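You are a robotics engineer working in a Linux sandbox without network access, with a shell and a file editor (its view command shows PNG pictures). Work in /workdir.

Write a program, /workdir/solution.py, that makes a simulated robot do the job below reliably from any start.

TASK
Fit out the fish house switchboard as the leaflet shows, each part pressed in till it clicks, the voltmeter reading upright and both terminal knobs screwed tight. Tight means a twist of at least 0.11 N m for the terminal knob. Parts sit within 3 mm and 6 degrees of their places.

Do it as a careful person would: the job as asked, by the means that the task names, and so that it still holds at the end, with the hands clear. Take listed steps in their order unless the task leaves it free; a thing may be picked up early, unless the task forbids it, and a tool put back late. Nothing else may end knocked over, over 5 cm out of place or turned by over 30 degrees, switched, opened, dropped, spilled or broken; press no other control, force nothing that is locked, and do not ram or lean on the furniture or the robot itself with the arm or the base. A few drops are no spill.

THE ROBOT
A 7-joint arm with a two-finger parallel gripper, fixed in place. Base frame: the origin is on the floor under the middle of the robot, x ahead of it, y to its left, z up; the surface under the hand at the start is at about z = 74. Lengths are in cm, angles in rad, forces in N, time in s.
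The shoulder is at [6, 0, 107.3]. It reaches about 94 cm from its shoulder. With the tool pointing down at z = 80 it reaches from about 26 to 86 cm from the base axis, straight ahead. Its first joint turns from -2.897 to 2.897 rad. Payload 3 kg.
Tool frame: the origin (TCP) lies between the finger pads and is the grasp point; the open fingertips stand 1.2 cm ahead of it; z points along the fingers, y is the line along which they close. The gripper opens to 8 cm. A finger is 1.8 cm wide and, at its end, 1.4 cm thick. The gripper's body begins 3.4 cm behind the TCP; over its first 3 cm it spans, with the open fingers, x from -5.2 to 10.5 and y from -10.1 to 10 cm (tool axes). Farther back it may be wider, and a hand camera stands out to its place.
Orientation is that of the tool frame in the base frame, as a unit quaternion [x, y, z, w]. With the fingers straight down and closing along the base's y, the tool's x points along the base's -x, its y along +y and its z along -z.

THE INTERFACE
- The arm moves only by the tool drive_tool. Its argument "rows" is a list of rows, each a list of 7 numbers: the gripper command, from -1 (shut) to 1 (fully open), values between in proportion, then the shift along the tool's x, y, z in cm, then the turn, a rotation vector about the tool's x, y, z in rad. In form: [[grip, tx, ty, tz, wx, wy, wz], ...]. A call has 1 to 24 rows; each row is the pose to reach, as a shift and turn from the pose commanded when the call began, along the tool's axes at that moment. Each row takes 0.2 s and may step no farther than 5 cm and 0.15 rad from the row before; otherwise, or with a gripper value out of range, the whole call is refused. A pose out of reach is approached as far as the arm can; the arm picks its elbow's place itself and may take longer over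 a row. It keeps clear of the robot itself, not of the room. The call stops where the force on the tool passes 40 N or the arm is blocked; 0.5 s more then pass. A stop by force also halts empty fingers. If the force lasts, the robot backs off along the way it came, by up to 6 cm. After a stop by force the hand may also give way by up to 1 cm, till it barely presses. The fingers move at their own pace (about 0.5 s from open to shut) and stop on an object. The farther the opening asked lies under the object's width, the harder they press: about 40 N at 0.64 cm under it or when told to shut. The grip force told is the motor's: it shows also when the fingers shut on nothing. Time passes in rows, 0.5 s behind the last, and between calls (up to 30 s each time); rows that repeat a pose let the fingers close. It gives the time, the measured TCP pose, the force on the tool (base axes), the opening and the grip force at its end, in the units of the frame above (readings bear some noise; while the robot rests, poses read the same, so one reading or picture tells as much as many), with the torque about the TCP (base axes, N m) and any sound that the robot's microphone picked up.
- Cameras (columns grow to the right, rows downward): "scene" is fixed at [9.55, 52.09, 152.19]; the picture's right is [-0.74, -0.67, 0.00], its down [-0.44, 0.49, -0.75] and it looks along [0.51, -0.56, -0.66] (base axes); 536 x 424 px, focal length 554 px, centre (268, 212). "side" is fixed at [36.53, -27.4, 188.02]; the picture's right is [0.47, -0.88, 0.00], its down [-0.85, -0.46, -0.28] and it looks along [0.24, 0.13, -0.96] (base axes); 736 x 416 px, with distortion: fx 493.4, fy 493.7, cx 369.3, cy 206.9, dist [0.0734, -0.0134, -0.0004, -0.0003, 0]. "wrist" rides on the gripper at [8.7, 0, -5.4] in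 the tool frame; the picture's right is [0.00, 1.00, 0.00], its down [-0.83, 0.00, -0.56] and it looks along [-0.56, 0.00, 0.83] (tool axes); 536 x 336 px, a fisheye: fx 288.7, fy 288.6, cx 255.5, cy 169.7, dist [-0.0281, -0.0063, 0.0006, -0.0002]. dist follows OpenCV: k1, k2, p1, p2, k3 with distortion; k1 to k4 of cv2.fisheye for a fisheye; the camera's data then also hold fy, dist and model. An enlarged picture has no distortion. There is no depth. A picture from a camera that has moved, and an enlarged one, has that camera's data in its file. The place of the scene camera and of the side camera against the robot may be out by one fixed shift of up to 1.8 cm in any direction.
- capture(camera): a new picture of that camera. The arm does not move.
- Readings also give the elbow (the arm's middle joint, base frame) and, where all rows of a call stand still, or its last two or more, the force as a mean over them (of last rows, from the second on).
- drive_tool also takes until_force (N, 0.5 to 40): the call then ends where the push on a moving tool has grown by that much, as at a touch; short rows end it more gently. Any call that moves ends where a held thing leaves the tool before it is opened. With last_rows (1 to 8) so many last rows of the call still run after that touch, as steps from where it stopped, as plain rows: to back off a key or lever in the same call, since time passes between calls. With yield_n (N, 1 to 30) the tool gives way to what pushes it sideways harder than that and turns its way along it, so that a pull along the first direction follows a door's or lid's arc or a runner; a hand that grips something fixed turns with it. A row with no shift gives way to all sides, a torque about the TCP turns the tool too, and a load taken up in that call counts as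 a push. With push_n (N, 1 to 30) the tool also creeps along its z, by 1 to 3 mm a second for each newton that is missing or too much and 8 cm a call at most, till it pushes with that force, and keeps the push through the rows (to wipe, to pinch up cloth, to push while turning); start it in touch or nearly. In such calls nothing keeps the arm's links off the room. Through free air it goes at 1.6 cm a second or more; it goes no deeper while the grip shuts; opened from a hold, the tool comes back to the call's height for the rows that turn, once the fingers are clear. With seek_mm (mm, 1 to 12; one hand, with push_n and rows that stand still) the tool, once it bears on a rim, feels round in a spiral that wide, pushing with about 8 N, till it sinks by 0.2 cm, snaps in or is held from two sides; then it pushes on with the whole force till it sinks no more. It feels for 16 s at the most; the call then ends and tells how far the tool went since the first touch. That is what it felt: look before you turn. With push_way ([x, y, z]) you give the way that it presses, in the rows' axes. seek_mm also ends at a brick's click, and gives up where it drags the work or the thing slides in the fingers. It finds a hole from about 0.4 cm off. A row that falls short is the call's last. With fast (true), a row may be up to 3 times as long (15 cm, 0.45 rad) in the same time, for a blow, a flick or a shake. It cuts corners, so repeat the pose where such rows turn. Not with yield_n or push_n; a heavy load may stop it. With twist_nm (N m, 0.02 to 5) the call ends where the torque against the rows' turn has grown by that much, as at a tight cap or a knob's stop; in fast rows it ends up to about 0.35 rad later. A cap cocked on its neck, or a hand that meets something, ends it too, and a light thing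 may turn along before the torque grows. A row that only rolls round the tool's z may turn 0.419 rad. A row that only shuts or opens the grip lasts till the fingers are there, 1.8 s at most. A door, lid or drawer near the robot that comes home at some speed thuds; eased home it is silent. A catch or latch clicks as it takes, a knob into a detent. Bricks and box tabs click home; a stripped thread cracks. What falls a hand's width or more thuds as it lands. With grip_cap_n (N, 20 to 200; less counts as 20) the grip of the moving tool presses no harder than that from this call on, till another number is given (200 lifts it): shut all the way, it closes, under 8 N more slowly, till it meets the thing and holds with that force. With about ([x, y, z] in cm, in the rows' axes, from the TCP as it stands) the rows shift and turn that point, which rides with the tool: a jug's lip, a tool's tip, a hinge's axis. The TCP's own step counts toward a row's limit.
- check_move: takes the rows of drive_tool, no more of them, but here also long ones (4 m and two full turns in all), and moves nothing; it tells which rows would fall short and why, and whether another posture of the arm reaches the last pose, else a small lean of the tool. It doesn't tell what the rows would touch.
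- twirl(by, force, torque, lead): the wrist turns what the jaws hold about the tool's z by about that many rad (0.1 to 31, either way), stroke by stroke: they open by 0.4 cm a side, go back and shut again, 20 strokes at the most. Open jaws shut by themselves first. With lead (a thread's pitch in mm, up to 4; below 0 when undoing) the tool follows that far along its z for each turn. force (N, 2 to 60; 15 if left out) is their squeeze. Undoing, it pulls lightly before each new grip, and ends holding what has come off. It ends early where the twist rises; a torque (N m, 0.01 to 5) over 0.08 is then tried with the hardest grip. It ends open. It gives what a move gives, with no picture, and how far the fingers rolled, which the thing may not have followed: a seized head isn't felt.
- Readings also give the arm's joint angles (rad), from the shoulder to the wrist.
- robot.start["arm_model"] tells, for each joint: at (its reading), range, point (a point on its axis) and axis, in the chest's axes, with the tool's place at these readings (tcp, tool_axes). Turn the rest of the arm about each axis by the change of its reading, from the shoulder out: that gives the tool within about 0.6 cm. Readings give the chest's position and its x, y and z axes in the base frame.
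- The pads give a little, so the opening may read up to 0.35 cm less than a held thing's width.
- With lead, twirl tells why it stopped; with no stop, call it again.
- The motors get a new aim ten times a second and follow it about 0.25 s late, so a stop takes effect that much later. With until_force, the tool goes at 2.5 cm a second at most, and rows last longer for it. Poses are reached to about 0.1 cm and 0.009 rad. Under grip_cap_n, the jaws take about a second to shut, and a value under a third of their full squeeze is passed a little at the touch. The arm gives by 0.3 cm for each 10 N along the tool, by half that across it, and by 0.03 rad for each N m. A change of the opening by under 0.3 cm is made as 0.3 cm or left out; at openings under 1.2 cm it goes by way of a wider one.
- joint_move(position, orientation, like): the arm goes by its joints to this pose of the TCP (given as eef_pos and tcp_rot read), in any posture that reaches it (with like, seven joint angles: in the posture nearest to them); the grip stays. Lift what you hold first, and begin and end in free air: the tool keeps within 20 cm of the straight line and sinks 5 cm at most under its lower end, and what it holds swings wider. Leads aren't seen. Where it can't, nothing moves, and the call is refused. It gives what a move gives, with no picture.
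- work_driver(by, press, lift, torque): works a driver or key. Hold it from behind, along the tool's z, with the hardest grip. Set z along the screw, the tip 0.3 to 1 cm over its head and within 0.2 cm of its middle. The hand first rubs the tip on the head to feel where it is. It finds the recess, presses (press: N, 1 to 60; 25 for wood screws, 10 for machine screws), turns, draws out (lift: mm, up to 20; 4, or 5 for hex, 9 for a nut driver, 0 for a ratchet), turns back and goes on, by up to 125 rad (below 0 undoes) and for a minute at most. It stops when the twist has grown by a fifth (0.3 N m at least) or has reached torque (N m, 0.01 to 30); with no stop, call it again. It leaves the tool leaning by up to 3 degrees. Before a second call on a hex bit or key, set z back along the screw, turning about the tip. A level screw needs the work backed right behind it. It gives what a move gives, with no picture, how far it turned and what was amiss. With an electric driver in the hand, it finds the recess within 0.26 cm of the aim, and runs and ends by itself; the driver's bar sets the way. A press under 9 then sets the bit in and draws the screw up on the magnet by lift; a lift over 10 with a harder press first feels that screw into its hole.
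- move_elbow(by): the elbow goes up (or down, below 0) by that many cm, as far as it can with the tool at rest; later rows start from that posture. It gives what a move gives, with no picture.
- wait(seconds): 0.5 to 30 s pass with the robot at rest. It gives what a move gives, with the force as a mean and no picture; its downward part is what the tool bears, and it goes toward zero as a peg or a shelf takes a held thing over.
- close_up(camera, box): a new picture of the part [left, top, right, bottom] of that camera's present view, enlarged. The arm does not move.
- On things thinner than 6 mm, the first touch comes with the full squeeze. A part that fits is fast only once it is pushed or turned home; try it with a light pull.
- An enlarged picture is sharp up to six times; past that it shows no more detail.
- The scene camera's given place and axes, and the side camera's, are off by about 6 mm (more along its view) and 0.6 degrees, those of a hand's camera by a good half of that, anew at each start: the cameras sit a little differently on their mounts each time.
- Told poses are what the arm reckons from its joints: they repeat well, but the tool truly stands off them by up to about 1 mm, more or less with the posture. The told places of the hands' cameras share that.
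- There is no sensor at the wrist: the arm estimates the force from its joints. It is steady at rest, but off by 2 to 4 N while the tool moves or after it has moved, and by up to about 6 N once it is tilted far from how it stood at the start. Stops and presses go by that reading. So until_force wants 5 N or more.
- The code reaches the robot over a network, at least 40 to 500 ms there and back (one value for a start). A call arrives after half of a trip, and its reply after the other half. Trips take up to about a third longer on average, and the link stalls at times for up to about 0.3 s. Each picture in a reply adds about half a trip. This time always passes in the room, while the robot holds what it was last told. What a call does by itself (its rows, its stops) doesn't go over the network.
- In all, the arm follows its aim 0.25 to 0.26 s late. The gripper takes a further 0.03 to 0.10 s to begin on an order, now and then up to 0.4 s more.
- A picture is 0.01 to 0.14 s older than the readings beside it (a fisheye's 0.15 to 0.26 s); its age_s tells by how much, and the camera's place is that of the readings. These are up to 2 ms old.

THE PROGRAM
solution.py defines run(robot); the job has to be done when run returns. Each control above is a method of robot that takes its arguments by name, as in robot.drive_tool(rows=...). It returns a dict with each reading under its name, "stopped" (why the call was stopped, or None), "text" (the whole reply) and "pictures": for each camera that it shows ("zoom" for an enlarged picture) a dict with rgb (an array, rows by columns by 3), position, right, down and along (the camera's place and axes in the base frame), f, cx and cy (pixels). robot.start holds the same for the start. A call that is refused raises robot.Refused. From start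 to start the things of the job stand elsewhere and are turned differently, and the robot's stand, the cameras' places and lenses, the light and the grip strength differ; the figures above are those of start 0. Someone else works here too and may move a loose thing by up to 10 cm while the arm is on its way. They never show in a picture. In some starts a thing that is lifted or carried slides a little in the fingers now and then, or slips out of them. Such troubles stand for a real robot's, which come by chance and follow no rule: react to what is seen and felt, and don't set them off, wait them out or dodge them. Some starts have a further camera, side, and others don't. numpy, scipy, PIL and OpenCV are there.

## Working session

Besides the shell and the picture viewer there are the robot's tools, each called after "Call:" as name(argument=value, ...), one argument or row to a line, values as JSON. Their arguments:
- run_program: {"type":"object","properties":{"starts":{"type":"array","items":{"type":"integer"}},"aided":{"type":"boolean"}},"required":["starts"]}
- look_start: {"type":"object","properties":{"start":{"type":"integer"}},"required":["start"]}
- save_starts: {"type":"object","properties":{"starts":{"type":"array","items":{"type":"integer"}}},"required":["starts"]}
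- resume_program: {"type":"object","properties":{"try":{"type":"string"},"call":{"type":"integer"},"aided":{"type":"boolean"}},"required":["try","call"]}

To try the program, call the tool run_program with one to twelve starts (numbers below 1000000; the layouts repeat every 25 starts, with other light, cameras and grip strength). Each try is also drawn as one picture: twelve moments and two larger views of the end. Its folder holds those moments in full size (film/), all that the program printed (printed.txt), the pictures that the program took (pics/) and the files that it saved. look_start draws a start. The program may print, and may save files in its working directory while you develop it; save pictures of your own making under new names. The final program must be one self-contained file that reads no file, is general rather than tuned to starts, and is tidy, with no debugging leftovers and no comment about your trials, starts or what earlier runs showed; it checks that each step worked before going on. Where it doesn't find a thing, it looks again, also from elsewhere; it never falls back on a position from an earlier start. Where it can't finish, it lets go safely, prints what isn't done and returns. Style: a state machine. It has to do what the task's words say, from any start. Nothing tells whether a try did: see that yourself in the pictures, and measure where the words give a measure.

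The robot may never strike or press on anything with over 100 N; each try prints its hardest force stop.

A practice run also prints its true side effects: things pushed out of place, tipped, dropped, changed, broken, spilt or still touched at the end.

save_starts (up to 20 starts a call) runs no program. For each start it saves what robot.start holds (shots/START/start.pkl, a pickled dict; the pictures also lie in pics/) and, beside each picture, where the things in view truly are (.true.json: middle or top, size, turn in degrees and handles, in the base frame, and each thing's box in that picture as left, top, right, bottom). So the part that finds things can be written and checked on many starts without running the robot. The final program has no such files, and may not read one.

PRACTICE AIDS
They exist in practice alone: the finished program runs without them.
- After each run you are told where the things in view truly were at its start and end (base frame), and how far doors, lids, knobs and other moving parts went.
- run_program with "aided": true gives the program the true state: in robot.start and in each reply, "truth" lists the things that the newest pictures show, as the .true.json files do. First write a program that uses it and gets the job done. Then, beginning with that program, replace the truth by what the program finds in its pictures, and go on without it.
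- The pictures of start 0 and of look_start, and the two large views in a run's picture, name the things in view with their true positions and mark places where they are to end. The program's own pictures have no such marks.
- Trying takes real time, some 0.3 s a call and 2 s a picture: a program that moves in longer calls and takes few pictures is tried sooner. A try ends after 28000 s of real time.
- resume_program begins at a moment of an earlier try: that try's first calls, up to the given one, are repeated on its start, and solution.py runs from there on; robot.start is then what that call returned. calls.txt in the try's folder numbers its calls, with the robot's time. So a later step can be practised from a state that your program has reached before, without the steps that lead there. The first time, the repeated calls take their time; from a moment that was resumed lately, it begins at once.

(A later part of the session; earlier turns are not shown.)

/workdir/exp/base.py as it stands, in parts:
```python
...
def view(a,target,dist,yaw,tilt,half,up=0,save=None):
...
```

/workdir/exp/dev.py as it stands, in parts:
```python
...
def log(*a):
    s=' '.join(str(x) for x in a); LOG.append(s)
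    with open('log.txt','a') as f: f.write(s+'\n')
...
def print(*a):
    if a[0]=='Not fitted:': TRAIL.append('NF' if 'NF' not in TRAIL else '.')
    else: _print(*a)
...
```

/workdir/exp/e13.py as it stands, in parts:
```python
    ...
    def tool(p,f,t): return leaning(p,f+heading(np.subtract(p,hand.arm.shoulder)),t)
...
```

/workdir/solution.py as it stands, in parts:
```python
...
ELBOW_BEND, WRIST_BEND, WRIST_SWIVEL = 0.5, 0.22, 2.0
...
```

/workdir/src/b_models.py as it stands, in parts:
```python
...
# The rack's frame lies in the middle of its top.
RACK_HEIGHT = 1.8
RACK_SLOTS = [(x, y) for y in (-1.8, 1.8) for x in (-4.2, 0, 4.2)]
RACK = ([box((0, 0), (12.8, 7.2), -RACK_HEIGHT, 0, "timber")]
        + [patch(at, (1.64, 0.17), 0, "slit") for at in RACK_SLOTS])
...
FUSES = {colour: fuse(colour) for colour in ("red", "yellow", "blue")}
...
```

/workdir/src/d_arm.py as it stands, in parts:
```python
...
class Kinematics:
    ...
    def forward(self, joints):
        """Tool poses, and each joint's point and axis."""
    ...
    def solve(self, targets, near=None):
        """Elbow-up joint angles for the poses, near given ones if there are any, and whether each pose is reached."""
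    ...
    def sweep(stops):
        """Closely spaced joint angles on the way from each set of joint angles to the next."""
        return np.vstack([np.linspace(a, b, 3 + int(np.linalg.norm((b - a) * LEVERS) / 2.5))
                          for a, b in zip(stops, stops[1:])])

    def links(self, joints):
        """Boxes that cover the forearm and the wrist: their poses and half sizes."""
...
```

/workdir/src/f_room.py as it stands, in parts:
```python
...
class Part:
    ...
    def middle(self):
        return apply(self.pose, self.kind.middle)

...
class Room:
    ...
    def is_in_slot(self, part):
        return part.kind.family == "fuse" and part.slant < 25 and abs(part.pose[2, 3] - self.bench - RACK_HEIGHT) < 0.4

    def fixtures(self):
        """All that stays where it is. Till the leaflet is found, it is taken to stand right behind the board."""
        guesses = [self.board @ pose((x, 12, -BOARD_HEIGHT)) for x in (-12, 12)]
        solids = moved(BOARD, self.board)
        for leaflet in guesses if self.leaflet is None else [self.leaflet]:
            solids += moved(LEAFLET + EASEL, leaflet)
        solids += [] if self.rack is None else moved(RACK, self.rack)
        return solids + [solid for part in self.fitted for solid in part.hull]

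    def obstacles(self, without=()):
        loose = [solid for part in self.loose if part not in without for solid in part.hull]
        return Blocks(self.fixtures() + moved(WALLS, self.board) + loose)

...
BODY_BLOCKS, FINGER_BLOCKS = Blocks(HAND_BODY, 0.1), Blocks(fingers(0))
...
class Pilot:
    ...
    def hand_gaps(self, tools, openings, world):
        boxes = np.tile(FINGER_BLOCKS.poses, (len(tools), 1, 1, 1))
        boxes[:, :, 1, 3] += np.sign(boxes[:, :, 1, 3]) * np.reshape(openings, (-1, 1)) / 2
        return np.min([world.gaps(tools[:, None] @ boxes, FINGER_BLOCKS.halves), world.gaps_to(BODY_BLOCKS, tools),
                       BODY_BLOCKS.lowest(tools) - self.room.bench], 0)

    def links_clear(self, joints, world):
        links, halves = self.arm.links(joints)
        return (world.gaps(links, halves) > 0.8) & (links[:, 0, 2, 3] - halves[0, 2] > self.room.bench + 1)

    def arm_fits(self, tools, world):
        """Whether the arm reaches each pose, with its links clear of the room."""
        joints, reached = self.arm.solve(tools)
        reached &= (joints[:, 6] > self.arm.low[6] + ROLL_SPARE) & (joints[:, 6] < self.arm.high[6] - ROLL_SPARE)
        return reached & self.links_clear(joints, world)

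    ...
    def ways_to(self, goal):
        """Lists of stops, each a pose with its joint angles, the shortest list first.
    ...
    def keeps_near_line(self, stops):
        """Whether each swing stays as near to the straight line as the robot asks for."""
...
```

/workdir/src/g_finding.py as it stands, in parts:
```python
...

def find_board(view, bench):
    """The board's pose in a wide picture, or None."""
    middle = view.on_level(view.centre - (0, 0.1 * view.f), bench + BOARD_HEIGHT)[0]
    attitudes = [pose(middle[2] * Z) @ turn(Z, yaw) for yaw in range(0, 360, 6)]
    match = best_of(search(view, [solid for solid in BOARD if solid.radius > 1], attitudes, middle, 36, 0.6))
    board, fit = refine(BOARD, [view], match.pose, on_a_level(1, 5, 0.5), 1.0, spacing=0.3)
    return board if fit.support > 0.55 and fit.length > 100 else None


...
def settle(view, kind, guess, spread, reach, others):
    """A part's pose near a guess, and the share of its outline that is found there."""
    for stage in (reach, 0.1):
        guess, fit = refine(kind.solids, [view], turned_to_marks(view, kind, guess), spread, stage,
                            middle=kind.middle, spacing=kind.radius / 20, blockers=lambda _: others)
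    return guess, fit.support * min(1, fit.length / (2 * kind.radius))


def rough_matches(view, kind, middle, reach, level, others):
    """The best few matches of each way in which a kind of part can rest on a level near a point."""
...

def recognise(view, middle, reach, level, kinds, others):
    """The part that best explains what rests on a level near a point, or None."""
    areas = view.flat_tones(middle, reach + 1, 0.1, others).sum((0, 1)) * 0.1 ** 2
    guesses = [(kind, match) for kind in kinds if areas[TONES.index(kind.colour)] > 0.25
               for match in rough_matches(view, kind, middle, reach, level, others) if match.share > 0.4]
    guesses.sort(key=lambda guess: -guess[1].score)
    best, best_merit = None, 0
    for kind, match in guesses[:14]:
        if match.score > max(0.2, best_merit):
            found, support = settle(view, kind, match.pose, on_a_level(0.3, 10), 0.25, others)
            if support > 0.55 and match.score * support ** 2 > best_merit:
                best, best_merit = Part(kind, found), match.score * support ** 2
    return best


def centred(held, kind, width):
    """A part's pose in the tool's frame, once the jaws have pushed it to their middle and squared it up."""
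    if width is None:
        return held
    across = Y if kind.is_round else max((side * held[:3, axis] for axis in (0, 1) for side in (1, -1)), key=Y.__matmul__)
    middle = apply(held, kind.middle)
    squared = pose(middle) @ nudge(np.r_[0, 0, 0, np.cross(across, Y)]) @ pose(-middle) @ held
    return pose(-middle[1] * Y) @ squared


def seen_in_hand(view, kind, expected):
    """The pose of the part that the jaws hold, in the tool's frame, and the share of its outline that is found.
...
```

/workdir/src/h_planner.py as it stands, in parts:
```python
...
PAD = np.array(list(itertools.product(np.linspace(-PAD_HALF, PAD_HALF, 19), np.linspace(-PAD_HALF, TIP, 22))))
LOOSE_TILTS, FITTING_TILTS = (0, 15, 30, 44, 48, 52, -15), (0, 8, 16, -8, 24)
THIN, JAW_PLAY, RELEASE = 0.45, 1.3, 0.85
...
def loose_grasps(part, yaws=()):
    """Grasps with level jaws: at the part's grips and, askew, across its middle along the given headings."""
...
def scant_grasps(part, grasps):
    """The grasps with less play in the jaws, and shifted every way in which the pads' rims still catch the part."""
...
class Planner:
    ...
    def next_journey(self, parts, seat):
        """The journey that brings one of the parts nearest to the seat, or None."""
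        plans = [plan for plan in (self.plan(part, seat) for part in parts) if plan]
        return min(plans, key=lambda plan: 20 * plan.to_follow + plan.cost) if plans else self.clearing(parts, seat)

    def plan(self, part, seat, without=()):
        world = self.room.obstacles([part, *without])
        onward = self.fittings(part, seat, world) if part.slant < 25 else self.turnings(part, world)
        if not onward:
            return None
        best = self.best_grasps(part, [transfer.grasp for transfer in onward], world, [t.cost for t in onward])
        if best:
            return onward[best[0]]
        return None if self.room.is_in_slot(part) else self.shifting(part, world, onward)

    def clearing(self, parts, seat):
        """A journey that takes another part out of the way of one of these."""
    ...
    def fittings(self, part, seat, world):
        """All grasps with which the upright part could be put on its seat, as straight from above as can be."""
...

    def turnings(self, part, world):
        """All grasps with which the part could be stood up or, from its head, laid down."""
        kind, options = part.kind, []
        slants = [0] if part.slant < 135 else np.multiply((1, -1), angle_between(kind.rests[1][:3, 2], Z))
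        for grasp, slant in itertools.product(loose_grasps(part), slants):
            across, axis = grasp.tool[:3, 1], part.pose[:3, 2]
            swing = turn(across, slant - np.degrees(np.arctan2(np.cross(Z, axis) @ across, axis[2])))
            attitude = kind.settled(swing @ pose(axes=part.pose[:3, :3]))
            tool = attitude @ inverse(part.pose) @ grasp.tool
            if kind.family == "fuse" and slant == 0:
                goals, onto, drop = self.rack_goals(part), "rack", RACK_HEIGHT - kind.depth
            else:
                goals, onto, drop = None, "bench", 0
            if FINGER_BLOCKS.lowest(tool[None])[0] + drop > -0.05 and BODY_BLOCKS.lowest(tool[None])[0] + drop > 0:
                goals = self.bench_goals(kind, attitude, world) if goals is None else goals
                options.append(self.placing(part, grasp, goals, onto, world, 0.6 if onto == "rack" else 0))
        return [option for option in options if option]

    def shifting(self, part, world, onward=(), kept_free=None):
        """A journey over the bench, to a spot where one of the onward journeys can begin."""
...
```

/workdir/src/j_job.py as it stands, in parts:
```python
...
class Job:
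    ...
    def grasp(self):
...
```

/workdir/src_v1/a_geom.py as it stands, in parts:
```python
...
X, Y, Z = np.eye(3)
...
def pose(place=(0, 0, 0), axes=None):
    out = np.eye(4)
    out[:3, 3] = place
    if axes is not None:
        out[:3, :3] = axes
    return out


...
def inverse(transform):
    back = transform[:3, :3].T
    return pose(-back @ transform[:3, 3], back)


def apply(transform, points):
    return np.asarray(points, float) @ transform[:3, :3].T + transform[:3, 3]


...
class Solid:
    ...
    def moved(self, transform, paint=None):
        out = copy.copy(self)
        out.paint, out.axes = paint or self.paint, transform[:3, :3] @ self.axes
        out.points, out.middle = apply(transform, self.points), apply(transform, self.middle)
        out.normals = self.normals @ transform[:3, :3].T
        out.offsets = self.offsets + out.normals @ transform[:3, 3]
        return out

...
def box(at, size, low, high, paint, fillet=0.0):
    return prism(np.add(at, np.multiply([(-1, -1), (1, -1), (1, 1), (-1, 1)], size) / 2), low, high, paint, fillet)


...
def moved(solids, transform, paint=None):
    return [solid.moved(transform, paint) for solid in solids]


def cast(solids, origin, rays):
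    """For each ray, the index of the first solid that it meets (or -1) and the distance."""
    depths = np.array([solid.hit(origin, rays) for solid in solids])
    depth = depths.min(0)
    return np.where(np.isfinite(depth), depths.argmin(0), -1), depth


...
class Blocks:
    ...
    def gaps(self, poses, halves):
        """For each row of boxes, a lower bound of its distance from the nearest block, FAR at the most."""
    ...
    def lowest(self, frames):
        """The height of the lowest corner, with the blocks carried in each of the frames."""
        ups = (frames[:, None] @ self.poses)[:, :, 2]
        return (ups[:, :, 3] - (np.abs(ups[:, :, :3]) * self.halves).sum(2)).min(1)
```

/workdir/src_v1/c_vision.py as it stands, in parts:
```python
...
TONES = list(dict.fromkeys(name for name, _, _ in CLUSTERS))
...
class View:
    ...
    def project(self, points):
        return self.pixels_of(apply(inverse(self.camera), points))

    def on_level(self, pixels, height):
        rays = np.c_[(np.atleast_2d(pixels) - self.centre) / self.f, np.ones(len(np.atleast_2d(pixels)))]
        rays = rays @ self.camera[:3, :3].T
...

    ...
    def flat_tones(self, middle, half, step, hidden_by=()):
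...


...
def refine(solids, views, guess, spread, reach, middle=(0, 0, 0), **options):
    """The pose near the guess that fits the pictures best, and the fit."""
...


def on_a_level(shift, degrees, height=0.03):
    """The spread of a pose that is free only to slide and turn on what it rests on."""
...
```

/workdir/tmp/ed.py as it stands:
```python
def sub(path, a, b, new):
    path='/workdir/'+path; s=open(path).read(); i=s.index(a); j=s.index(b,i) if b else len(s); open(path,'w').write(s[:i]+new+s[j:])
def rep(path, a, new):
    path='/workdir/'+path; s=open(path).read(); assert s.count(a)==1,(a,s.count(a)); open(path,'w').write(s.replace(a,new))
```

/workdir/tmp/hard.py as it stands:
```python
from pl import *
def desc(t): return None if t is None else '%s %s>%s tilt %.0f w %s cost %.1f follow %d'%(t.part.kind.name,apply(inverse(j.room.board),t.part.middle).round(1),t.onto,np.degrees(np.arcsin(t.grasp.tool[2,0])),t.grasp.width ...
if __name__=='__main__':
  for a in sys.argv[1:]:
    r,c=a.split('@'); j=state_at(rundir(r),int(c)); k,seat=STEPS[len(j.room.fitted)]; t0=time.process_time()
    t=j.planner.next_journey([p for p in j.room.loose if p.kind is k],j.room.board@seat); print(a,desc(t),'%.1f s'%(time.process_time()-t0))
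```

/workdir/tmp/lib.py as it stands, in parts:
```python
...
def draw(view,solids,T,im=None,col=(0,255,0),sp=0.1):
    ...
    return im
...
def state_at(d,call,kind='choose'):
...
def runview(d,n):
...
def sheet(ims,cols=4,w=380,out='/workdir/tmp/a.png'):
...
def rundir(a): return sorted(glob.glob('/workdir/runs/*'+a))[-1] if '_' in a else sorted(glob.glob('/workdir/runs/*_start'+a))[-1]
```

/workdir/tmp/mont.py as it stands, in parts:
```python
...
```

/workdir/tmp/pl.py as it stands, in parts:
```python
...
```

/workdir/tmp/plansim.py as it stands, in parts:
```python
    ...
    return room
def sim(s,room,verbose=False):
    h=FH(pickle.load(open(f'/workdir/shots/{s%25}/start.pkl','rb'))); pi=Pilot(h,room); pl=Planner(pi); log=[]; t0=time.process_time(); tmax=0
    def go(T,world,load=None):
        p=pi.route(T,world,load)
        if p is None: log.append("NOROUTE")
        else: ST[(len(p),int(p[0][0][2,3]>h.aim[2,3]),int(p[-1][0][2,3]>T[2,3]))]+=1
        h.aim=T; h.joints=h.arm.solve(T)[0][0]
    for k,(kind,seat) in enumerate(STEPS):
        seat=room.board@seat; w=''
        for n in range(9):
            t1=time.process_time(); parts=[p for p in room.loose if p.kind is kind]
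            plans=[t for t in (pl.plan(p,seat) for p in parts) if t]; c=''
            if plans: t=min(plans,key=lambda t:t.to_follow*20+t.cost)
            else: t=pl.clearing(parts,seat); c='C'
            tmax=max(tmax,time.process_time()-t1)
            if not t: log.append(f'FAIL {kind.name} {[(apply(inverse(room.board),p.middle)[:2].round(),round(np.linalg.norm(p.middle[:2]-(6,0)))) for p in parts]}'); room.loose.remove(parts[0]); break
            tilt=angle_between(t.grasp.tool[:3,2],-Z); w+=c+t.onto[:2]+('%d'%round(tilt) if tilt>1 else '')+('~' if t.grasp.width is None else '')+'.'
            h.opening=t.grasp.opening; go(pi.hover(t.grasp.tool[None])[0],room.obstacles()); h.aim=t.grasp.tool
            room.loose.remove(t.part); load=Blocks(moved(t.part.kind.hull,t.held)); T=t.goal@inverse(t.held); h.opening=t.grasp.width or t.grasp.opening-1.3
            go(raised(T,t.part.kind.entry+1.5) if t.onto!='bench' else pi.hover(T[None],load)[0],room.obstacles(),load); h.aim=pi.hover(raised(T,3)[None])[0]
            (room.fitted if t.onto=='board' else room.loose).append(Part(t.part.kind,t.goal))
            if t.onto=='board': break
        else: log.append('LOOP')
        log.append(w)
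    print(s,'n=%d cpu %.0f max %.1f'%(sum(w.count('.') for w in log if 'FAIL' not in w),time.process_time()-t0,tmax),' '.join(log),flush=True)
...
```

```bash
cd /workdir/tmp; cat > t.py <<'EOF'
from ed import sub, rep
rep('src/h_planner.py',"""        onward = self.fittings(part, seat, world) if part.slant < 25 else self.turnings(part, world)
""","""        if part.slant < 25:
            onward = self.fittings(part, seat, world)
        else:
            grasps = loose_grasps(part)
            onward = self.turnings(part, grasps, world) or self.turnings(part, scant_grasps(part, grasps), world)
""")
rep('src/h_planner.py','''    def turnings(self, part, world):
        """All grasps with''','''    def turnings(self, part, grasps, world):
        """Those of the grasps with''')
rep('src/h_planner.py',"itertools.product(loose_grasps(part), slants)","itertools.product(grasps, slants)")
EOF
python t.py; export OMP_NUM_THREADS=1; python hard.py 025_start6@266; (python plansim.py 2 3 10 12 > o0.txt &  python plansim.py 20 8 19 0 > o1.txt; wait); cat o0.txt o1.txt
```

```text
025_start6@266 red fuse [ 19.  -11.1  -3.3]>bench tilt 0 w None cost 7.2 follow 2 0.9 s
2 n=44 cpu 26 max 1.7 be15.ra52.bo. be~.ra52.bo. be~.ra52.bo. be15~.ra52.bo. be.ra52.bo. be~.ra52.bo. be15.bo. be15.bo. bo. be30.bo. bo. bo. be44~.be48.bo. be.be52.bo. be.be52.bo. be15~.be52.bo. be52.bo. be15~.be52.bo.
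3 n=45 cpu 26 max 1.3 be.ra52.bo. ra52.bo. be15.ra52.bo. be15.ra52.bo. be15.ra52.bo. be15.ra52.bo. bo. be15.bo. be15.bo. be15.bo. be15.bo. bo. be~.be44.bo. be.be52.bo. be44~.be52.bo. be52.be15.bo. be.be52.bo. be~.be48.bo.
10 n=44 cpu 24 max 1.4 be.ra52.bo. be30~.ra52.bo. be.ra52.bo. be~.ra52.bo. be.ra52.bo. be~.ra52.bo. bo. bo. bo. be48.bo. bo. be15.bo. be15.be15.be15.bo. be52.bo. be15.be52.be15.bo. be48.bo. be.be52.bo. be.be52.bo.
12 n=43 cpu 22 max 1.2 be.ra52.bo. be15.ra52.bo. ra52.bo. be15.ra52.bo. be~.ra52.bo. Cbe.be~.ra52.bo. bo. be15.bo. bo. be52~.bo. bo. bo. be52.bo. be52.be15.bo. be15~.be52.bo. be52.be15.bo. be52.bo. be15.be52.be15.bo.
Counter({(2, 1, 1): 199, (2, 0, 0): 105, (2, 0, 1): 34, (2, 1, 0): 8, (3, 1, 1): 4, (3, 0, 1): 1, (3, 0, 0): 1})
20 n=38 cpu 27 max 2.9 be15.ra52.bo. be.ra52.bo. ra52.bo. be~.ra52.bo. be.ra52.bo. FAIL blue fuse [(array([-0., 14.]), 81)]  bo. be15.bo. bo. bo. bo. bo. be30~.be15.bo. be15.be52.bo. be15~.be52.bo. be.be48.bo. be52.bo. be30~.be48.bo.
8 n=40 cpu 19 max 1.3 be15.ra52.bo. be15~.ra52.bo. ra52.bo. ra52.bo. be44~.ra52.bo. be15.ra52.bo. bo. bo. be15.bo. be15.bo. bo. bo. be~.be48.bo. be52.bo. NOROUTE be30~.be52.bo. be.be52.bo. be52.bo. be15.be52.bo.
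19 n=43 cpu 21 max 0.9 ra52.bo. be15.ra52.bo. be.ra52.bo. be15~.ra52.bo. be15.ra52.bo. be.ra52.bo. bo. be15.bo. bo. be30.bo. be15.bo. be30.bo. NOROUTE be48.bo. be52.bo. be.be52.bo. be.be52.bo. be.be52.bo. be15.be52.bo.
0 n=42 cpu 19 max 0.8 be.ra52.bo. be15.ra52.bo. be.ra52.bo. be~.ra52.bo. be.ra52.bo. be~.ra52.bo. bo. bo. bo. bo. bo. bo. be30.be15.bo. be15~.be52.bo. be.be52.bo. be15~.be52.bo. be15.be52.bo. be.be52.bo.
Counter({(2, 1, 1): 188, (2, 0, 0): 87, (2, 0, 1): 36, (2, 1, 0): 8, (3, 1, 1): 4, (3, 0, 0): 1})
```

```bash
cd /workdir/tmp; sed -i 's/^LOOSE_TILTS, FITTING_TILTS = (0, 15, 30, 44, 48, 52, -15)/LOOSE_TILTS, FITTING_TILTS = (0, 8, 15, 22, 30, 44, 48, 52, -12, -24)/' ../src/h_planner.py
sed -i 's/if p is None: log.append("NOROUTE")/if p is None: log.append("NOROUTE"); pickle.dump((h.aim,h.joints,T,h.opening),open(f"nr{s}.pkl","wb")); why(pi,T,world,load)/' plansim.py
python - <<'EOF'
s=open('plansim.py').read()
s=s.replace("def sim(","""def why(pi,T,world,load):
    h=pi.hand; W=pi.ways_to(T); print('from',h.aim[:3,3],h.joints,'to',T[:3,3],h.arm.solve(T),len(W),'load',load is not None)
    for st in W[:30:4]:
        q=pi.arm.sweep([a for _,a in st]); t=pi.arm.forward(q)[0]
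        print(len(st),st[0][0][2,3].round(),'low',min(b.lowest(t).min() for b in (FINGER_BLOCKS,BODY_BLOCKS,load) if b).round(1),'gap',pi.hand_gaps(t,h.opening,world).min().round(1),pi.links_clear(q,world).all(),pi.keeps_near_line(st))
def sim(""")
open('plansim.py','w').write(s)
EOF
export OMP_NUM_THREADS=1; (python plansim.py 8 20 > o0.txt &  python plansim.py 19  > o1.txt; wait); cat o0.txt o1.txt
```

```text
8 n=39 cpu 22 max 1.4 ra24.bo. ra24.bo. ra24.bo. ra52.bo. be8~.ra24.bo. be15.ra52.bo. bo. bo. be8.bo. be12.bo. bo. bo. be8~.be24.bo. be52.bo. be30~.be24.bo. be.be52.bo. be52.bo. be15.be24.be8.bo.
20 n=41 cpu 31 max 2.4 be~.ra24.bo. be.ra24.bo. ra24.bo. be8.ra52.bo. be.ra24.bo. be22~.ra24.bo. bo. be12.bo. bo. bo. bo. bo. be22~.be24.bo. be12.be52.bo. be15~.be52.bo. be.be48.bo. be52.bo. be24.be24.bo.
Counter({(2, 1, 1): 96, (2, 0, 0): 49, (2, 0, 1): 8, (2, 1, 0): 4, (3, 1, 1): 2, (3, 0, 0): 1})
from [63.1  53.95 75.96] [0.69 0.97 0.01 1.39 1.33 0.62 1.18] to [49.41 43.19 82.43] (array([[ 1.19,  0.58, -0.32,  2.05,  1.82,  0.22, -1.83]]), array([False])) 0 load True
19 n=42 cpu 25 max 1.0 ra24.bo. be15.ra24.bo. be.ra24.bo. be8~.ra24.bo. be12.ra24.bo. be.ra24.bo. bo. be12.bo. bo. be22.bo. be30.bo. be22.bo. NOROUTE be48.bo. be24.bo. be.be24.bo. be.be24.bo. be24.bo. be12.be52.bo.
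Counter({(2, 1, 1): 45, (2, 0, 0): 28, (3, 1, 1): 4, (2, 1, 0): 3, (2, 0, 1): 3})
```

```bash
cd /workdir/tmp; cat > t.py <<'EOF'
from ed import sub, rep
rep('src/f_room.py',"""        return (world.gaps(links, halves) > 0.8) & (links[:, 0, 2, 3] - halves[0, 2] > self.room.bench + 1)""",
"""        lowest = links[:, 0, 2, 3] - np.abs(links[:, 0, 2, :3]) @ halves[0]
        return (world.gaps(links, halves) > 0.8) & (lowest > self.room.bench + 0.5)""")
rep('src/f_room.py',"""        \"\"\"Whether the arm reaches each pose, with its links clear of the room.\"\"\"""","""        \"\"\"Whether the arm reaches each pose, with some play left in its wrist and its links clear of the room.\"\"\"""")
rep('src/f_room.py',"""        return reached & self.links_clear(joints, world)""","""        reached &= (joints[:, 5] > WRIST_BEND + 0.04) & (np.abs(joints[:, 4]) < WRIST_SWIVEL - 0.1)
        return reached & self.links_clear(joints, world)""")
rep('src/h_planner.py',"""        return min(plans, key=lambda plan: 20 * plan.to_follow + plan.cost) if plans else self.clearing(parts, seat)
""","""        if plans:
            return min(plans, key=lambda plan: 20 * plan.to_follow + plan.cost)
        shifts = (self.shifting(part, self.room.obstacles([part])) for part in parts)
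        return self.clearing(parts, seat) or next(filter(None, shifts), None)
""")
rep('src/f_room.py',"""    def fixtures(self):""","""    def bears(self, part):
        \"\"\"Whether the part would rest on what is under it.\"\"\"
        drop = cast(self.fixtures(), part.middle + 50 * Z, -Z[None])[1][0] - 50
        under = max(self.bench, part.middle[2] - drop)
        return abs(part.floor - under) < 0.4 or self.is_in_slot(part)

    def levels_at(self, view, point):
        \"\"\"The heights on which a thing may rest that shows at this point.\"\"\"
        if point[2] > self.board[2, 3] - 0.5:
            return [self.board[2, 3]]
        rack_top = self.bench + RACK_HEIGHT
        over = view.on_level(view.project(point), rack_top)
        near_rack = self.rack is not None and (np.abs(apply(inverse(self.rack), over)) < np.add(RACK_SIZE, 3)[[0, 1, 1]] / 2).all()
        return [self.bench] + [rack_top, rack_top - FUSES["red"].depth] * bool(near_rack)

    def fixtures(self):""")
rep('src/f_room.py',"""        return part.kind.family == "fuse" and part.slant < 25 and abs(part.pose[2, 3] - self.bench - RACK_HEIGHT) < 0.4
""","""        slots = [] if self.rack is None else apply(self.rack, [(*slot, 0) for slot in RACK_SLOTS])
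        return (part.kind.family == "fuse" and part.slant < 25
                and any(np.linalg.norm(slot - part.pose[:3, 3]) < 0.5 for slot in slots))
""")
rep('src/b_models.py',"RACK_HEIGHT = 1.8","RACK_SIZE, RACK_HEIGHT = (12.8, 7.2), 1.8")
rep('src/b_models.py',"[box((0, 0), (12.8, 7.2), -RACK","[box((0, 0), RACK_SIZE, -RACK")
sub('src/g_finding.py','def recognise(','def centred(','''def recognise(view, room, middle, reach, kinds, others):
    """The part that best explains what shows near a point, or None. It may lean on something."""
    guesses = []
    for level in room.levels_at(view, middle):
        higher = [solid for solid in others if solid.points[:, 2].max() > level + 0.7]
        areas = view.flat_tones(middle, reach + 1, 0.1, higher).sum((0, 1)) * 0.1 ** 2
        guesses += [(kind, match) for kind in kinds if areas[TONES.index(kind.colour)] > 0.25
                    for match in rough_matches(view, kind, middle, reach, level, higher)
                    if match.share > 0.4 and room.bears(Part(kind, match.pose))]
    guesses.sort(key=lambda guess: -guess[1].score)
    for spread, reach, enough in ((on_a_level(0.3, 10), 0.25, 0.7), (LEANING, 0.4, 0.75), (on_a_level(0.3, 10), 0.25, 0.55)):
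        best, best_merit = None, 0
        for kind, match in guesses[:14]:
            if match.score > max(0.2, best_merit):
                found, support = settle(view, kind, match.pose, spread, reach, others)
                if support > enough and match.score * support ** 2 > best_merit:
                    best, best_merit = Part(kind, found), match.score * support ** 2
        if best:
            return best
    return None


''')
rep('src/g_finding.py',"def find_board(","LEANING = [0.3, 0.3, 0.15, 0.3, 0.3, 0.2]\n\n\ndef find_board(")
EOF
python t.py; cat ev.py | head -40; grep -h "look_again" ../runs/025*/log.txt | awk '{print $NF}' | sort -n | awk '{a[NR]=$1} END{for(i=1;i<=25;i++) printf "%s ",a[i]; print "...",a[int(NR/2)],NR}'
```

```text
from lib import *
NAME={'fuse':'flat fuse','cover':'fuse cover','relay':'cube relay','rocker':'rocker switch','voltmeter':'voltmeter','USB charger':'usb charger','power outlet':'power outlet','lamp':'dome lamp'}
def tname(k): return NAME.get(k.name,NAME.get(k.family,'knob'))
def rest_of(p): return int(np.argmin([angle_between(p.pose[2,:3]*[1,1,1],r[2,:3]) for r in p.kind.rests]))
if __name__=='__main__':
  OUT=[]
  for s in map(int,sys.argv[1:]):
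    D=loadrun(f'/workdir/runs/016_start{s}'); room=D['room']; T=truth(s)
    for i,v in enumerate(D['V']):
        if v.name[0]!='part': continue
        _,c,r=v.name; t0=time.process_time()
        ring=v.project(c+(r+.6)*np.array([X,Y,-X,-Y,0*X])).astype(int)
        if ring.min()<0 or ring.max()>535 or not v.open_pixels()[ring[:,1],ring[:,0]].all(): continue
        R=recognise(v,c,max(1.5,.7*r),room.bench,KINDS,room.fixtures())
        R.sort(key=lambda r:-r[0].score*r[1].support**2)
        t=min(T,key=lambda t:np.linalg.norm(np.array(t['centre'])-c)); d=np.linalg.norm(np.array(t['centre'])-c)
        good=R and R[0][1].support>.72 and (len(R)<2 or R[0][0].score*R[0][1].support**2>1.5*R[1][0].score*R[1][1].support**2) and (R[0][2].kind.family=='knob' and rest_of(R[0][2])==0 or tname(R[0][2].kind)==t['name'])
        if not good: print(s,i,round(angle_between(v.eye-c,Z)),t['name'][:9] if d<2.5 else '-',t['tilt'],'%.1fs'%(time.process_time()-t0),'|'.join('%s r%d y%.0f %.1f %.2f %.2f'%(p.kind.name[:9],rest_of(p),heading(p.pose[:3,2] if p.slant>20 else p.pose[:3,0]),m.score,m.share,f.support) for m,f,p in R[:3]))
        if R: OUT.append((s,i,R[0][2].kind.name,R[0][2].pose,R[0][1].support))
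  pickle.dump(OUT,open('rec%s.pkl'%sys.argv[1],'wb'))
0.00 0.01 0.76 0.80 0.81 0.83 0.84 0.86 0.88 0.90 0.90 0.90 0.92 0.92 0.93 0.93 0.93 0.93 0.93 0.94 0.94 0.94 0.94 0.94 0.94 ... 1.00 141
```

```bash
cd /workdir/tmp; grep -h "rack fit" ../runs/025*/log.txt | sed 's/  */ /g'; cat > t1.py <<'EOF'
from lib import *
import re
ims=[]
for r in ('025_start1','025_start4','025_start7','025_start13'):
    d=rundir(r); L=open(d+'/log.txt').read()
    for m in list(re.finditer(r'STAND_IN_RACK c(\d+).*\n.*look v(\d+)',L))[:4]:
        c,n=int(m[1]),int(m[2]); j=state_at(d,c,'approach'); v=runview(d,n); t=j.transfer
        held=centred(t.held,t.part.kind,t.grasp.width); h2,sup=seen_in_hand(v,t.part.kind,held)
        blk=moved(t.part.kind.solids,v.tool@h2)
        rack,fit=refine(RACK,[v],j.room.rack,on_a_level(.5,3),.4,blockers=lambda _:blk)
        print(r,n,'rack',fit.values[:3],'%.2f sup %.2f len %.0f'%(np.degrees(fit.values[5]),fit.support,fit.length),'hand',(h2-held)[:3,3],'%.2f'%sup)
        if len(ims)<4 and n%2==0: ims.append(draw(v,t.part.kind.solids,v.tool@h2,draw(v,RACK,rack)))
sheet(ims,4,400)
EOF
python t1.py
```

```text
 rack fit [-0.04 -0.16 -0.02] -0.23 0.94 len 65 [ 54.95 -18.95 75.75]
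 rack fit [-0.1 -0.12 -0.02] 0.03 0.94 len 65 [ 54.96 -28.84 75.71]
 rack fit [-0.07 -0.03 -0.02] -0.04 0.90 len 65 [ 59.91 -14.06 75.7 ]
 rack fit [-0.08 -0.01 -0.02] -1.07 0.89 len 65 [ 36. -41.61 75.69]
 rack fit [-0.06 -0.08 -0.01] 0.00 0.92 len 65 [54.99 -8.97 75.71]
 rack fit [-0. -0.16 -0.02] 0.31 0.92 len 65 [ 54.95 -19.13 75.68]
 rack fit [ 0.02 -0.24 -0.02] -0.02 0.92 len 65 [ 54.95 -29.07 75.79]
 rack fit [-0.08 -0.18 -0.02] -0.03 0.90 len 65 [ 55. -39.07 75.79]
025_start1 32 rack [-0.16 -0.   -0.02] -0.02 sup 0.85 len 53 hand [-0.03 -0.01  0.07] 0.98
025_start1 37 rack [ 0.07  0.03 -0.02] -0.15 sup 0.83 len 53 hand [-0.01  0.    0.09] 0.94
025_start1 44 rack [ 0.09  0.04 -0.04] 0.18 sup 0.87 len 44 hand [-0.02 -0.01  0.05] 0.99
025_start1 49 rack [-0.02  0.05 -0.02] 0.34 sup 0.87 len 53 hand [-0.06 -0.02  0.07] 0.95
025_start4 35 rack [ 0.03  0.04 -0.02] -0.06 sup 0.86 len 44 hand [-0.03 -0.02  0.07] 0.68
025_start4 40 rack [-0.09  0.14  0.01] 0.28 sup 0.80 len 53 hand [-0.03 -0.03  0.05] 0.86
025_start4 44 rack [0.02 0.07 0.  ] 0.09 sup 0.81 len 44 hand [-0.04 -0.02  0.01] 0.79
025_start4 50 rack [-0.02  0.08 -0.  ] 0.34 sup 0.85 len 44 hand [-0.02 -0.    0.17] 0.92
025_start7 36 rack [ 0.15  0.01 -0.02] 0.08 sup 0.81 len 44 hand [-0.04 -0.02  0.13] 0.88
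025_start7 41 rack [ 0.17 -0.01 -0.01] -0.22 sup 0.77 len 44 hand [-0.06 -0.01  0.09] 0.88
025_start7 46 rack [ 0.14  0.08 -0.02] -0.29 sup 0.83 len 44 hand [-0.05 -0.01  0.11] 0.89
025_start7 51 rack [ 0.16  0.02 -0.02] -0.37 sup 0.75 len 44 hand [-0.03 -0.01  0.15] 0.87
025_start13 36 rack [-0.03  0.    0.  ] -1.67 sup 0.75 len 65 hand [0.01 0.   0.17] 0.86
025_start13 40 rack [-0.16  0.03 -0.  ] -0.22 sup 0.70 len 53 hand [-0.03  0.01  0.07] 0.92
025_start13 44 rack [-0.17  0.04 -0.01] -0.58 sup 0.71 len 53 hand [-0.03 -0.02  0.06] 0.91
025_start13 49 rack [-0.24  0.07  0.01] -0.38 sup 0.71 len 65 hand [-0.03 -0.01  0.03] 0.83
```

View /workdir/tmp/a.png

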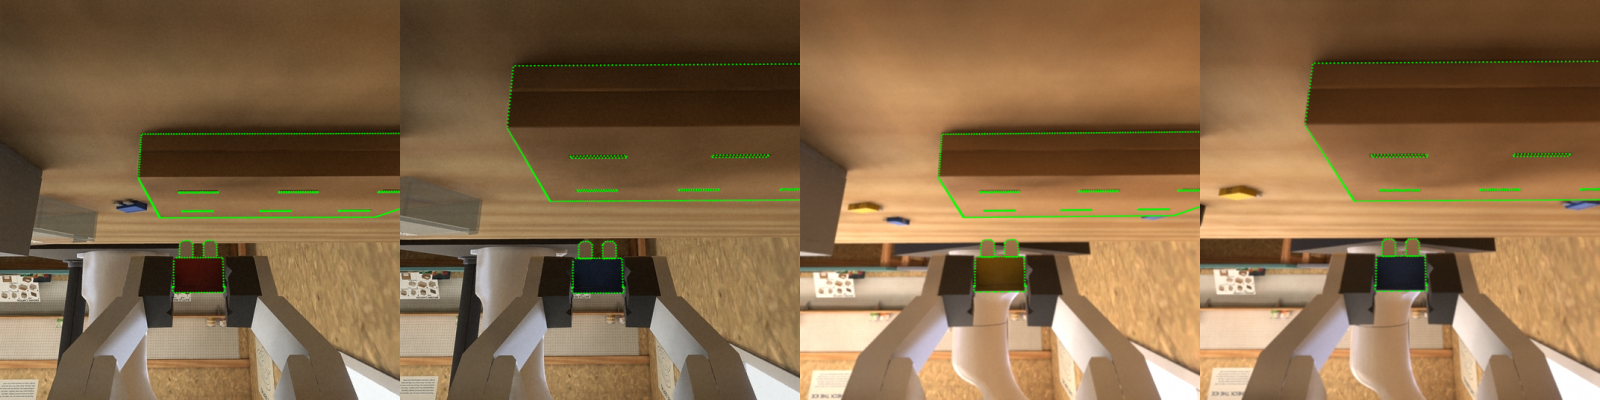

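```bash
cd /workdir; grep ">>\|twirl\|STOP\|look_again.*None" runs/025_start1/log.txt | sed 's/  */ /g' | cut -c1-200 | sed -n '12,48p'; grep -h "probe" runs/025*/log.txt | sed 's/  */ /g' | awk '{printf "%s;", substr($0,11)}' | fold -w 4000
```

```text
 >> 2 blue fuse [ 53.16 -14.74 76.04] sl0 y-90 -> board [60.96 -0.03 79.56] tilt 0 width 0.48
 >> 3 red fuse [76.4 -1.51 74.2 ] sl89 y-33 -> bench [ 66.89 -27.71 74.16] tilt 0 width 1.88
 >> 3 red fuse [ 66.88 -28. 74.16] sl89 y-93 -> rack [ 56.76 -14.75 75.75] tilt 52 width 1.88
 >> 3 red fuse [ 56.76 -14.75 76.04] sl0 y-90 -> board [60.96 -2.53 79.56] tilt 0 width 0.48
 >> 4 fuse cover [45.98 -1.7 75.17] sl0 y20 -> bench [46.95 -3.94 73.96] tilt 15 width None
 >> 4 red rocker [48.44 17. 75.17] sl83 y-171 -> bench [46.76 19.85 75.23] tilt 15 width None
 >> 4 relay [48.49 11.43 75.38] sl90 y-156 -> bench [43.64 12.36 75.38] tilt 15 width None
 >> 4 yellow fuse [48.15 6.59 74.21] sl89 y-125 -> bench [ 43.18 -15.8 74.18] tilt 15 width None
 >> 4 yellow fuse [ 42.91 -15.92 74.18] sl89 y-155 -> rack [ 53.16 -14.74 75.75] tilt 52 width 1.88
 >> 4 yellow fuse [ 42.89 -16.08 74.19] sl89 y-166 -> bench [ 43.12 -15.72 74.18] tilt 15 width 1.88
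 >> 4 yellow fuse [ 42.91 -15.92 74.18] sl89 y-136 -> rack [ 53.16 -14.74 75.75] tilt 52 width 1.88
 >> 4 yellow fuse [ 53.16 -14.74 76.04] sl0 y-90 -> board [58.36 -0.03 79.56] tilt 0 width 0.48
 >> 5 blue fuse [ 73.93 -13.41 74.2 ] sl89 y149 -> bench [ 66.99 -36.25 74.15] tilt 0 width 1.88
 >> 5 blue fuse [ 66.85 -36. 74.16] sl89 y119 -> rack [ 56.76 -14.75 75.75] tilt 52 width 1.88
 >> 5 blue fuse [ 56.76 -14.75 76.04] sl0 y-90 -> board [58.36 -2.53 79.56] tilt 0 width 0.48
 >> 6 fuse cover [46.95 -3.94 75.16] sl0 y-70 -> bench [ 42.88 -27.92 73.93] tilt 15 width 5.66
 >> 6 fuse cover [47.05 -3.81 75.15] sl0 y-64 -> bench [ 42.88 -27.92 73.93] tilt 15 width 5.66
 >> 6 fuse cover [ 42.88 -27.92 75.13] sl0 y-94 -> board [60.96 -1.28 78.76] tilt -0 width 5.66
 >> 7 red knob [ 67.45 -20.61 74.86] sl0 y-3 -> board [70.17 1.19 78.96] tilt -0 width 2.0
 c539 twirl [70.16 1.16 80.96] None {'ft_torque': [0.31, -0.17, 0.05], 'fingers rolled': 17.628, 'strokes': 7}
 c540 twirl [70.08 1.24 80.6 ] None {'ft_torque': [0.3, -0.18, 0.1], 'fingers rolled': 18.85, 'strokes': 7}
 c541 twirl [70.16 1.19 80.62] the twist at the wrist rose to the torque asked for {'ft_torque': [0.11, -0.35, -0.04], 'fingers rolled': 0.733, 'strokes': 2}
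 >> 8 black knob [ 83.63 -23.02 74.86] sl0 y0 -> bench [ 74.9 -20.02 73.93] tilt -15 width 2.0
 >> 8 black knob [ 74.9 -20.02 74.83] sl0 y0 -> board [70.15 -3.81 78.95] tilt -0 width 2.0
 c572 twirl [70.12 -3.89 81.03] None {'ft_torque': [0.13, -0.08, 0.09], 'fingers rolled': 18.5, 'strokes': 7}
 c573 twirl [70.16 -3.83 80.8 ] None {'ft_torque': [-0.13, -0.04, 0.29], 'fingers rolled': 18.85, 'strokes': 7}
 c574 twirl [70.19 -3.8 80.76] the twist at the wrist rose to the torque asked for {'ft_torque': [0.12, -0.14, 0.14], 'fingers rolled': 0.209, 'strokes': 2}
 >> 9 voltmeter [80.19 39.53 75.78] sl0 y154 -> bench [67.07 36. 76.6 ] tilt -15 width 3.6
 >> 9 voltmeter [67.07 36. 75.8 ] sl0 y154 -> board [69.82 19.49 78.38] tilt 0 width 3.6
 >> 10 USB charger [42.8 35.12 75.78] sl0 y-11 -> board [69.81 13.79 78.37] tilt -0 width 3.6
 >> 11 power outlet [52.46 31.95 75.76] sl0 y-5 -> board [69.79 8.09 78.37] tilt -0 width 3.6
 >> 12 lamp [76.57 10.02 75.71] sl81 y-81 -> bench [ 74.84 -12.25 75.72] tilt 0 width None
 >> 12 lamp [ 74.93 -12.02 75.68] sl81 y-111 -> bench [ 74.9 -20.02 76.53] tilt 48 width 3.6
 >> 12 lamp [ 74.9 -20.02 76.28] sl0 y-51 -> board [63.99 8.11 78.37] tilt -0 width 3.6
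 >> 13 relay [35.41 27.18 75.37] sl90 y57 -> bench [39.05 28.09 75.1 ] tilt 52 width 2.8
 >> 13 relay [39.05 28.09 75.8 ] sl0 y87 -> bench [43.05 28.08 75.09] tilt -15 width 2.8
 >> 13 relay [43.05 28.08 75.79] sl0 y87 -> board [64.02 19.51 79.58] tilt -0 width 2.8
True [ 0.03 -0.01 0.2 ];True [ 0.02 -0.01 0.37];True [0.02 0.03 0.18];True [ 0. -0.03 0.43];True [-0.01 0.05 0.19];True [-0. -0.01 0.37];True [0.01 0.01 0.16];True [-0.02 -0.02 0.46];True [0.05 0.03 0.26];True [ 0. -0.02 0.41];True [0.01 0.04 0.22];True [ 0. -0.01 0.44];True [ 0.01 -0.03 0.14];True [ 0.08 -0.03 0.59];True [-0.01 -0.02 0.6 ];True [0.06 0.01 0.21];True [ 0.05 -0. 0.15];True [ 0.02 -0.04 0.17];True [ 0.03 -0.01 0.16];True [0.06 0.02 0.53];True [-0.05 0.01 0.28];True [-0.02 -0.05 0.45];True [0.01 0.06 0.23];True [-0.04 0.06 0.45];True [-0.05 0.02 0.29];True [0.09 0.05 0.5 ];True [0.04 0. 0.29];True [0.02 0.07 0.36];True [0.02 0.01 0.27];True [-0.01 0.04 0.46];True [-0.03 0.02 0.23];True [-0.03 0.07 0.44];True [-0.01 0.12 0.26];True [-0. 0.04 0.43];True [-0.03 -0.14 0.07];True [0.03 0.06 0.25];True [0.01 0.03 0.41];True [-0. 0.06 0.23];True [0.01 0.01 0.46];True [0.06 0.04 0.23];True [-0.01 0.05 0.45];True [0. 0.1 0.23];True [-0.01 0.03 0.47];True [-0.01 0.03 0.38];True [-0.03 0.02 0.46];True [-0.02 -0.02 0.27];True [0.03 0.06 0.27];True [-0.02 0.02 0.46];True [-0.02 0.07 0.3 ];True [-0. 0.02 0.38];True [0.02 0.08 0.26];True [-0.08 0.02 0.43];True [0. 0.12 0.26];True [-0.05 0.12 0.32];True [-0.01 0.02 0.46];True [0. 0.07 0.41];True [-0.04 -0.01 0.4 ];True [0.01 0.04 0.3 ];True [0.01 0.02 0.45];True [-0.01 -0.03 0.26];True [0.01 0.01 0.45];True [-0.04 -0.02 0.21];True [-0. -0.01 0.42];True [0.04 0.02 0.21];True [ 0.01 -0. 0.39];True [-0.01 -0.05 0.21];True [-0.06 0.01 0.33];True [-0.03 -0.06 0.2 ];True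 [-0. -0. 0.38];True [-0.04 0.04 0.22];True [0.01 0.03 0.4 ];True [-0.05 -0.05 0.08];True [0. 0.01 0.59];True [0.07 0.01 0.55];True [-0.01 0.01 0.22];True [ 0.01 -0.02 0.2 ];True [0.02 0.03 0.18];True [0.03 0. 0.18];True [-0.01 0.02 0.52];
```

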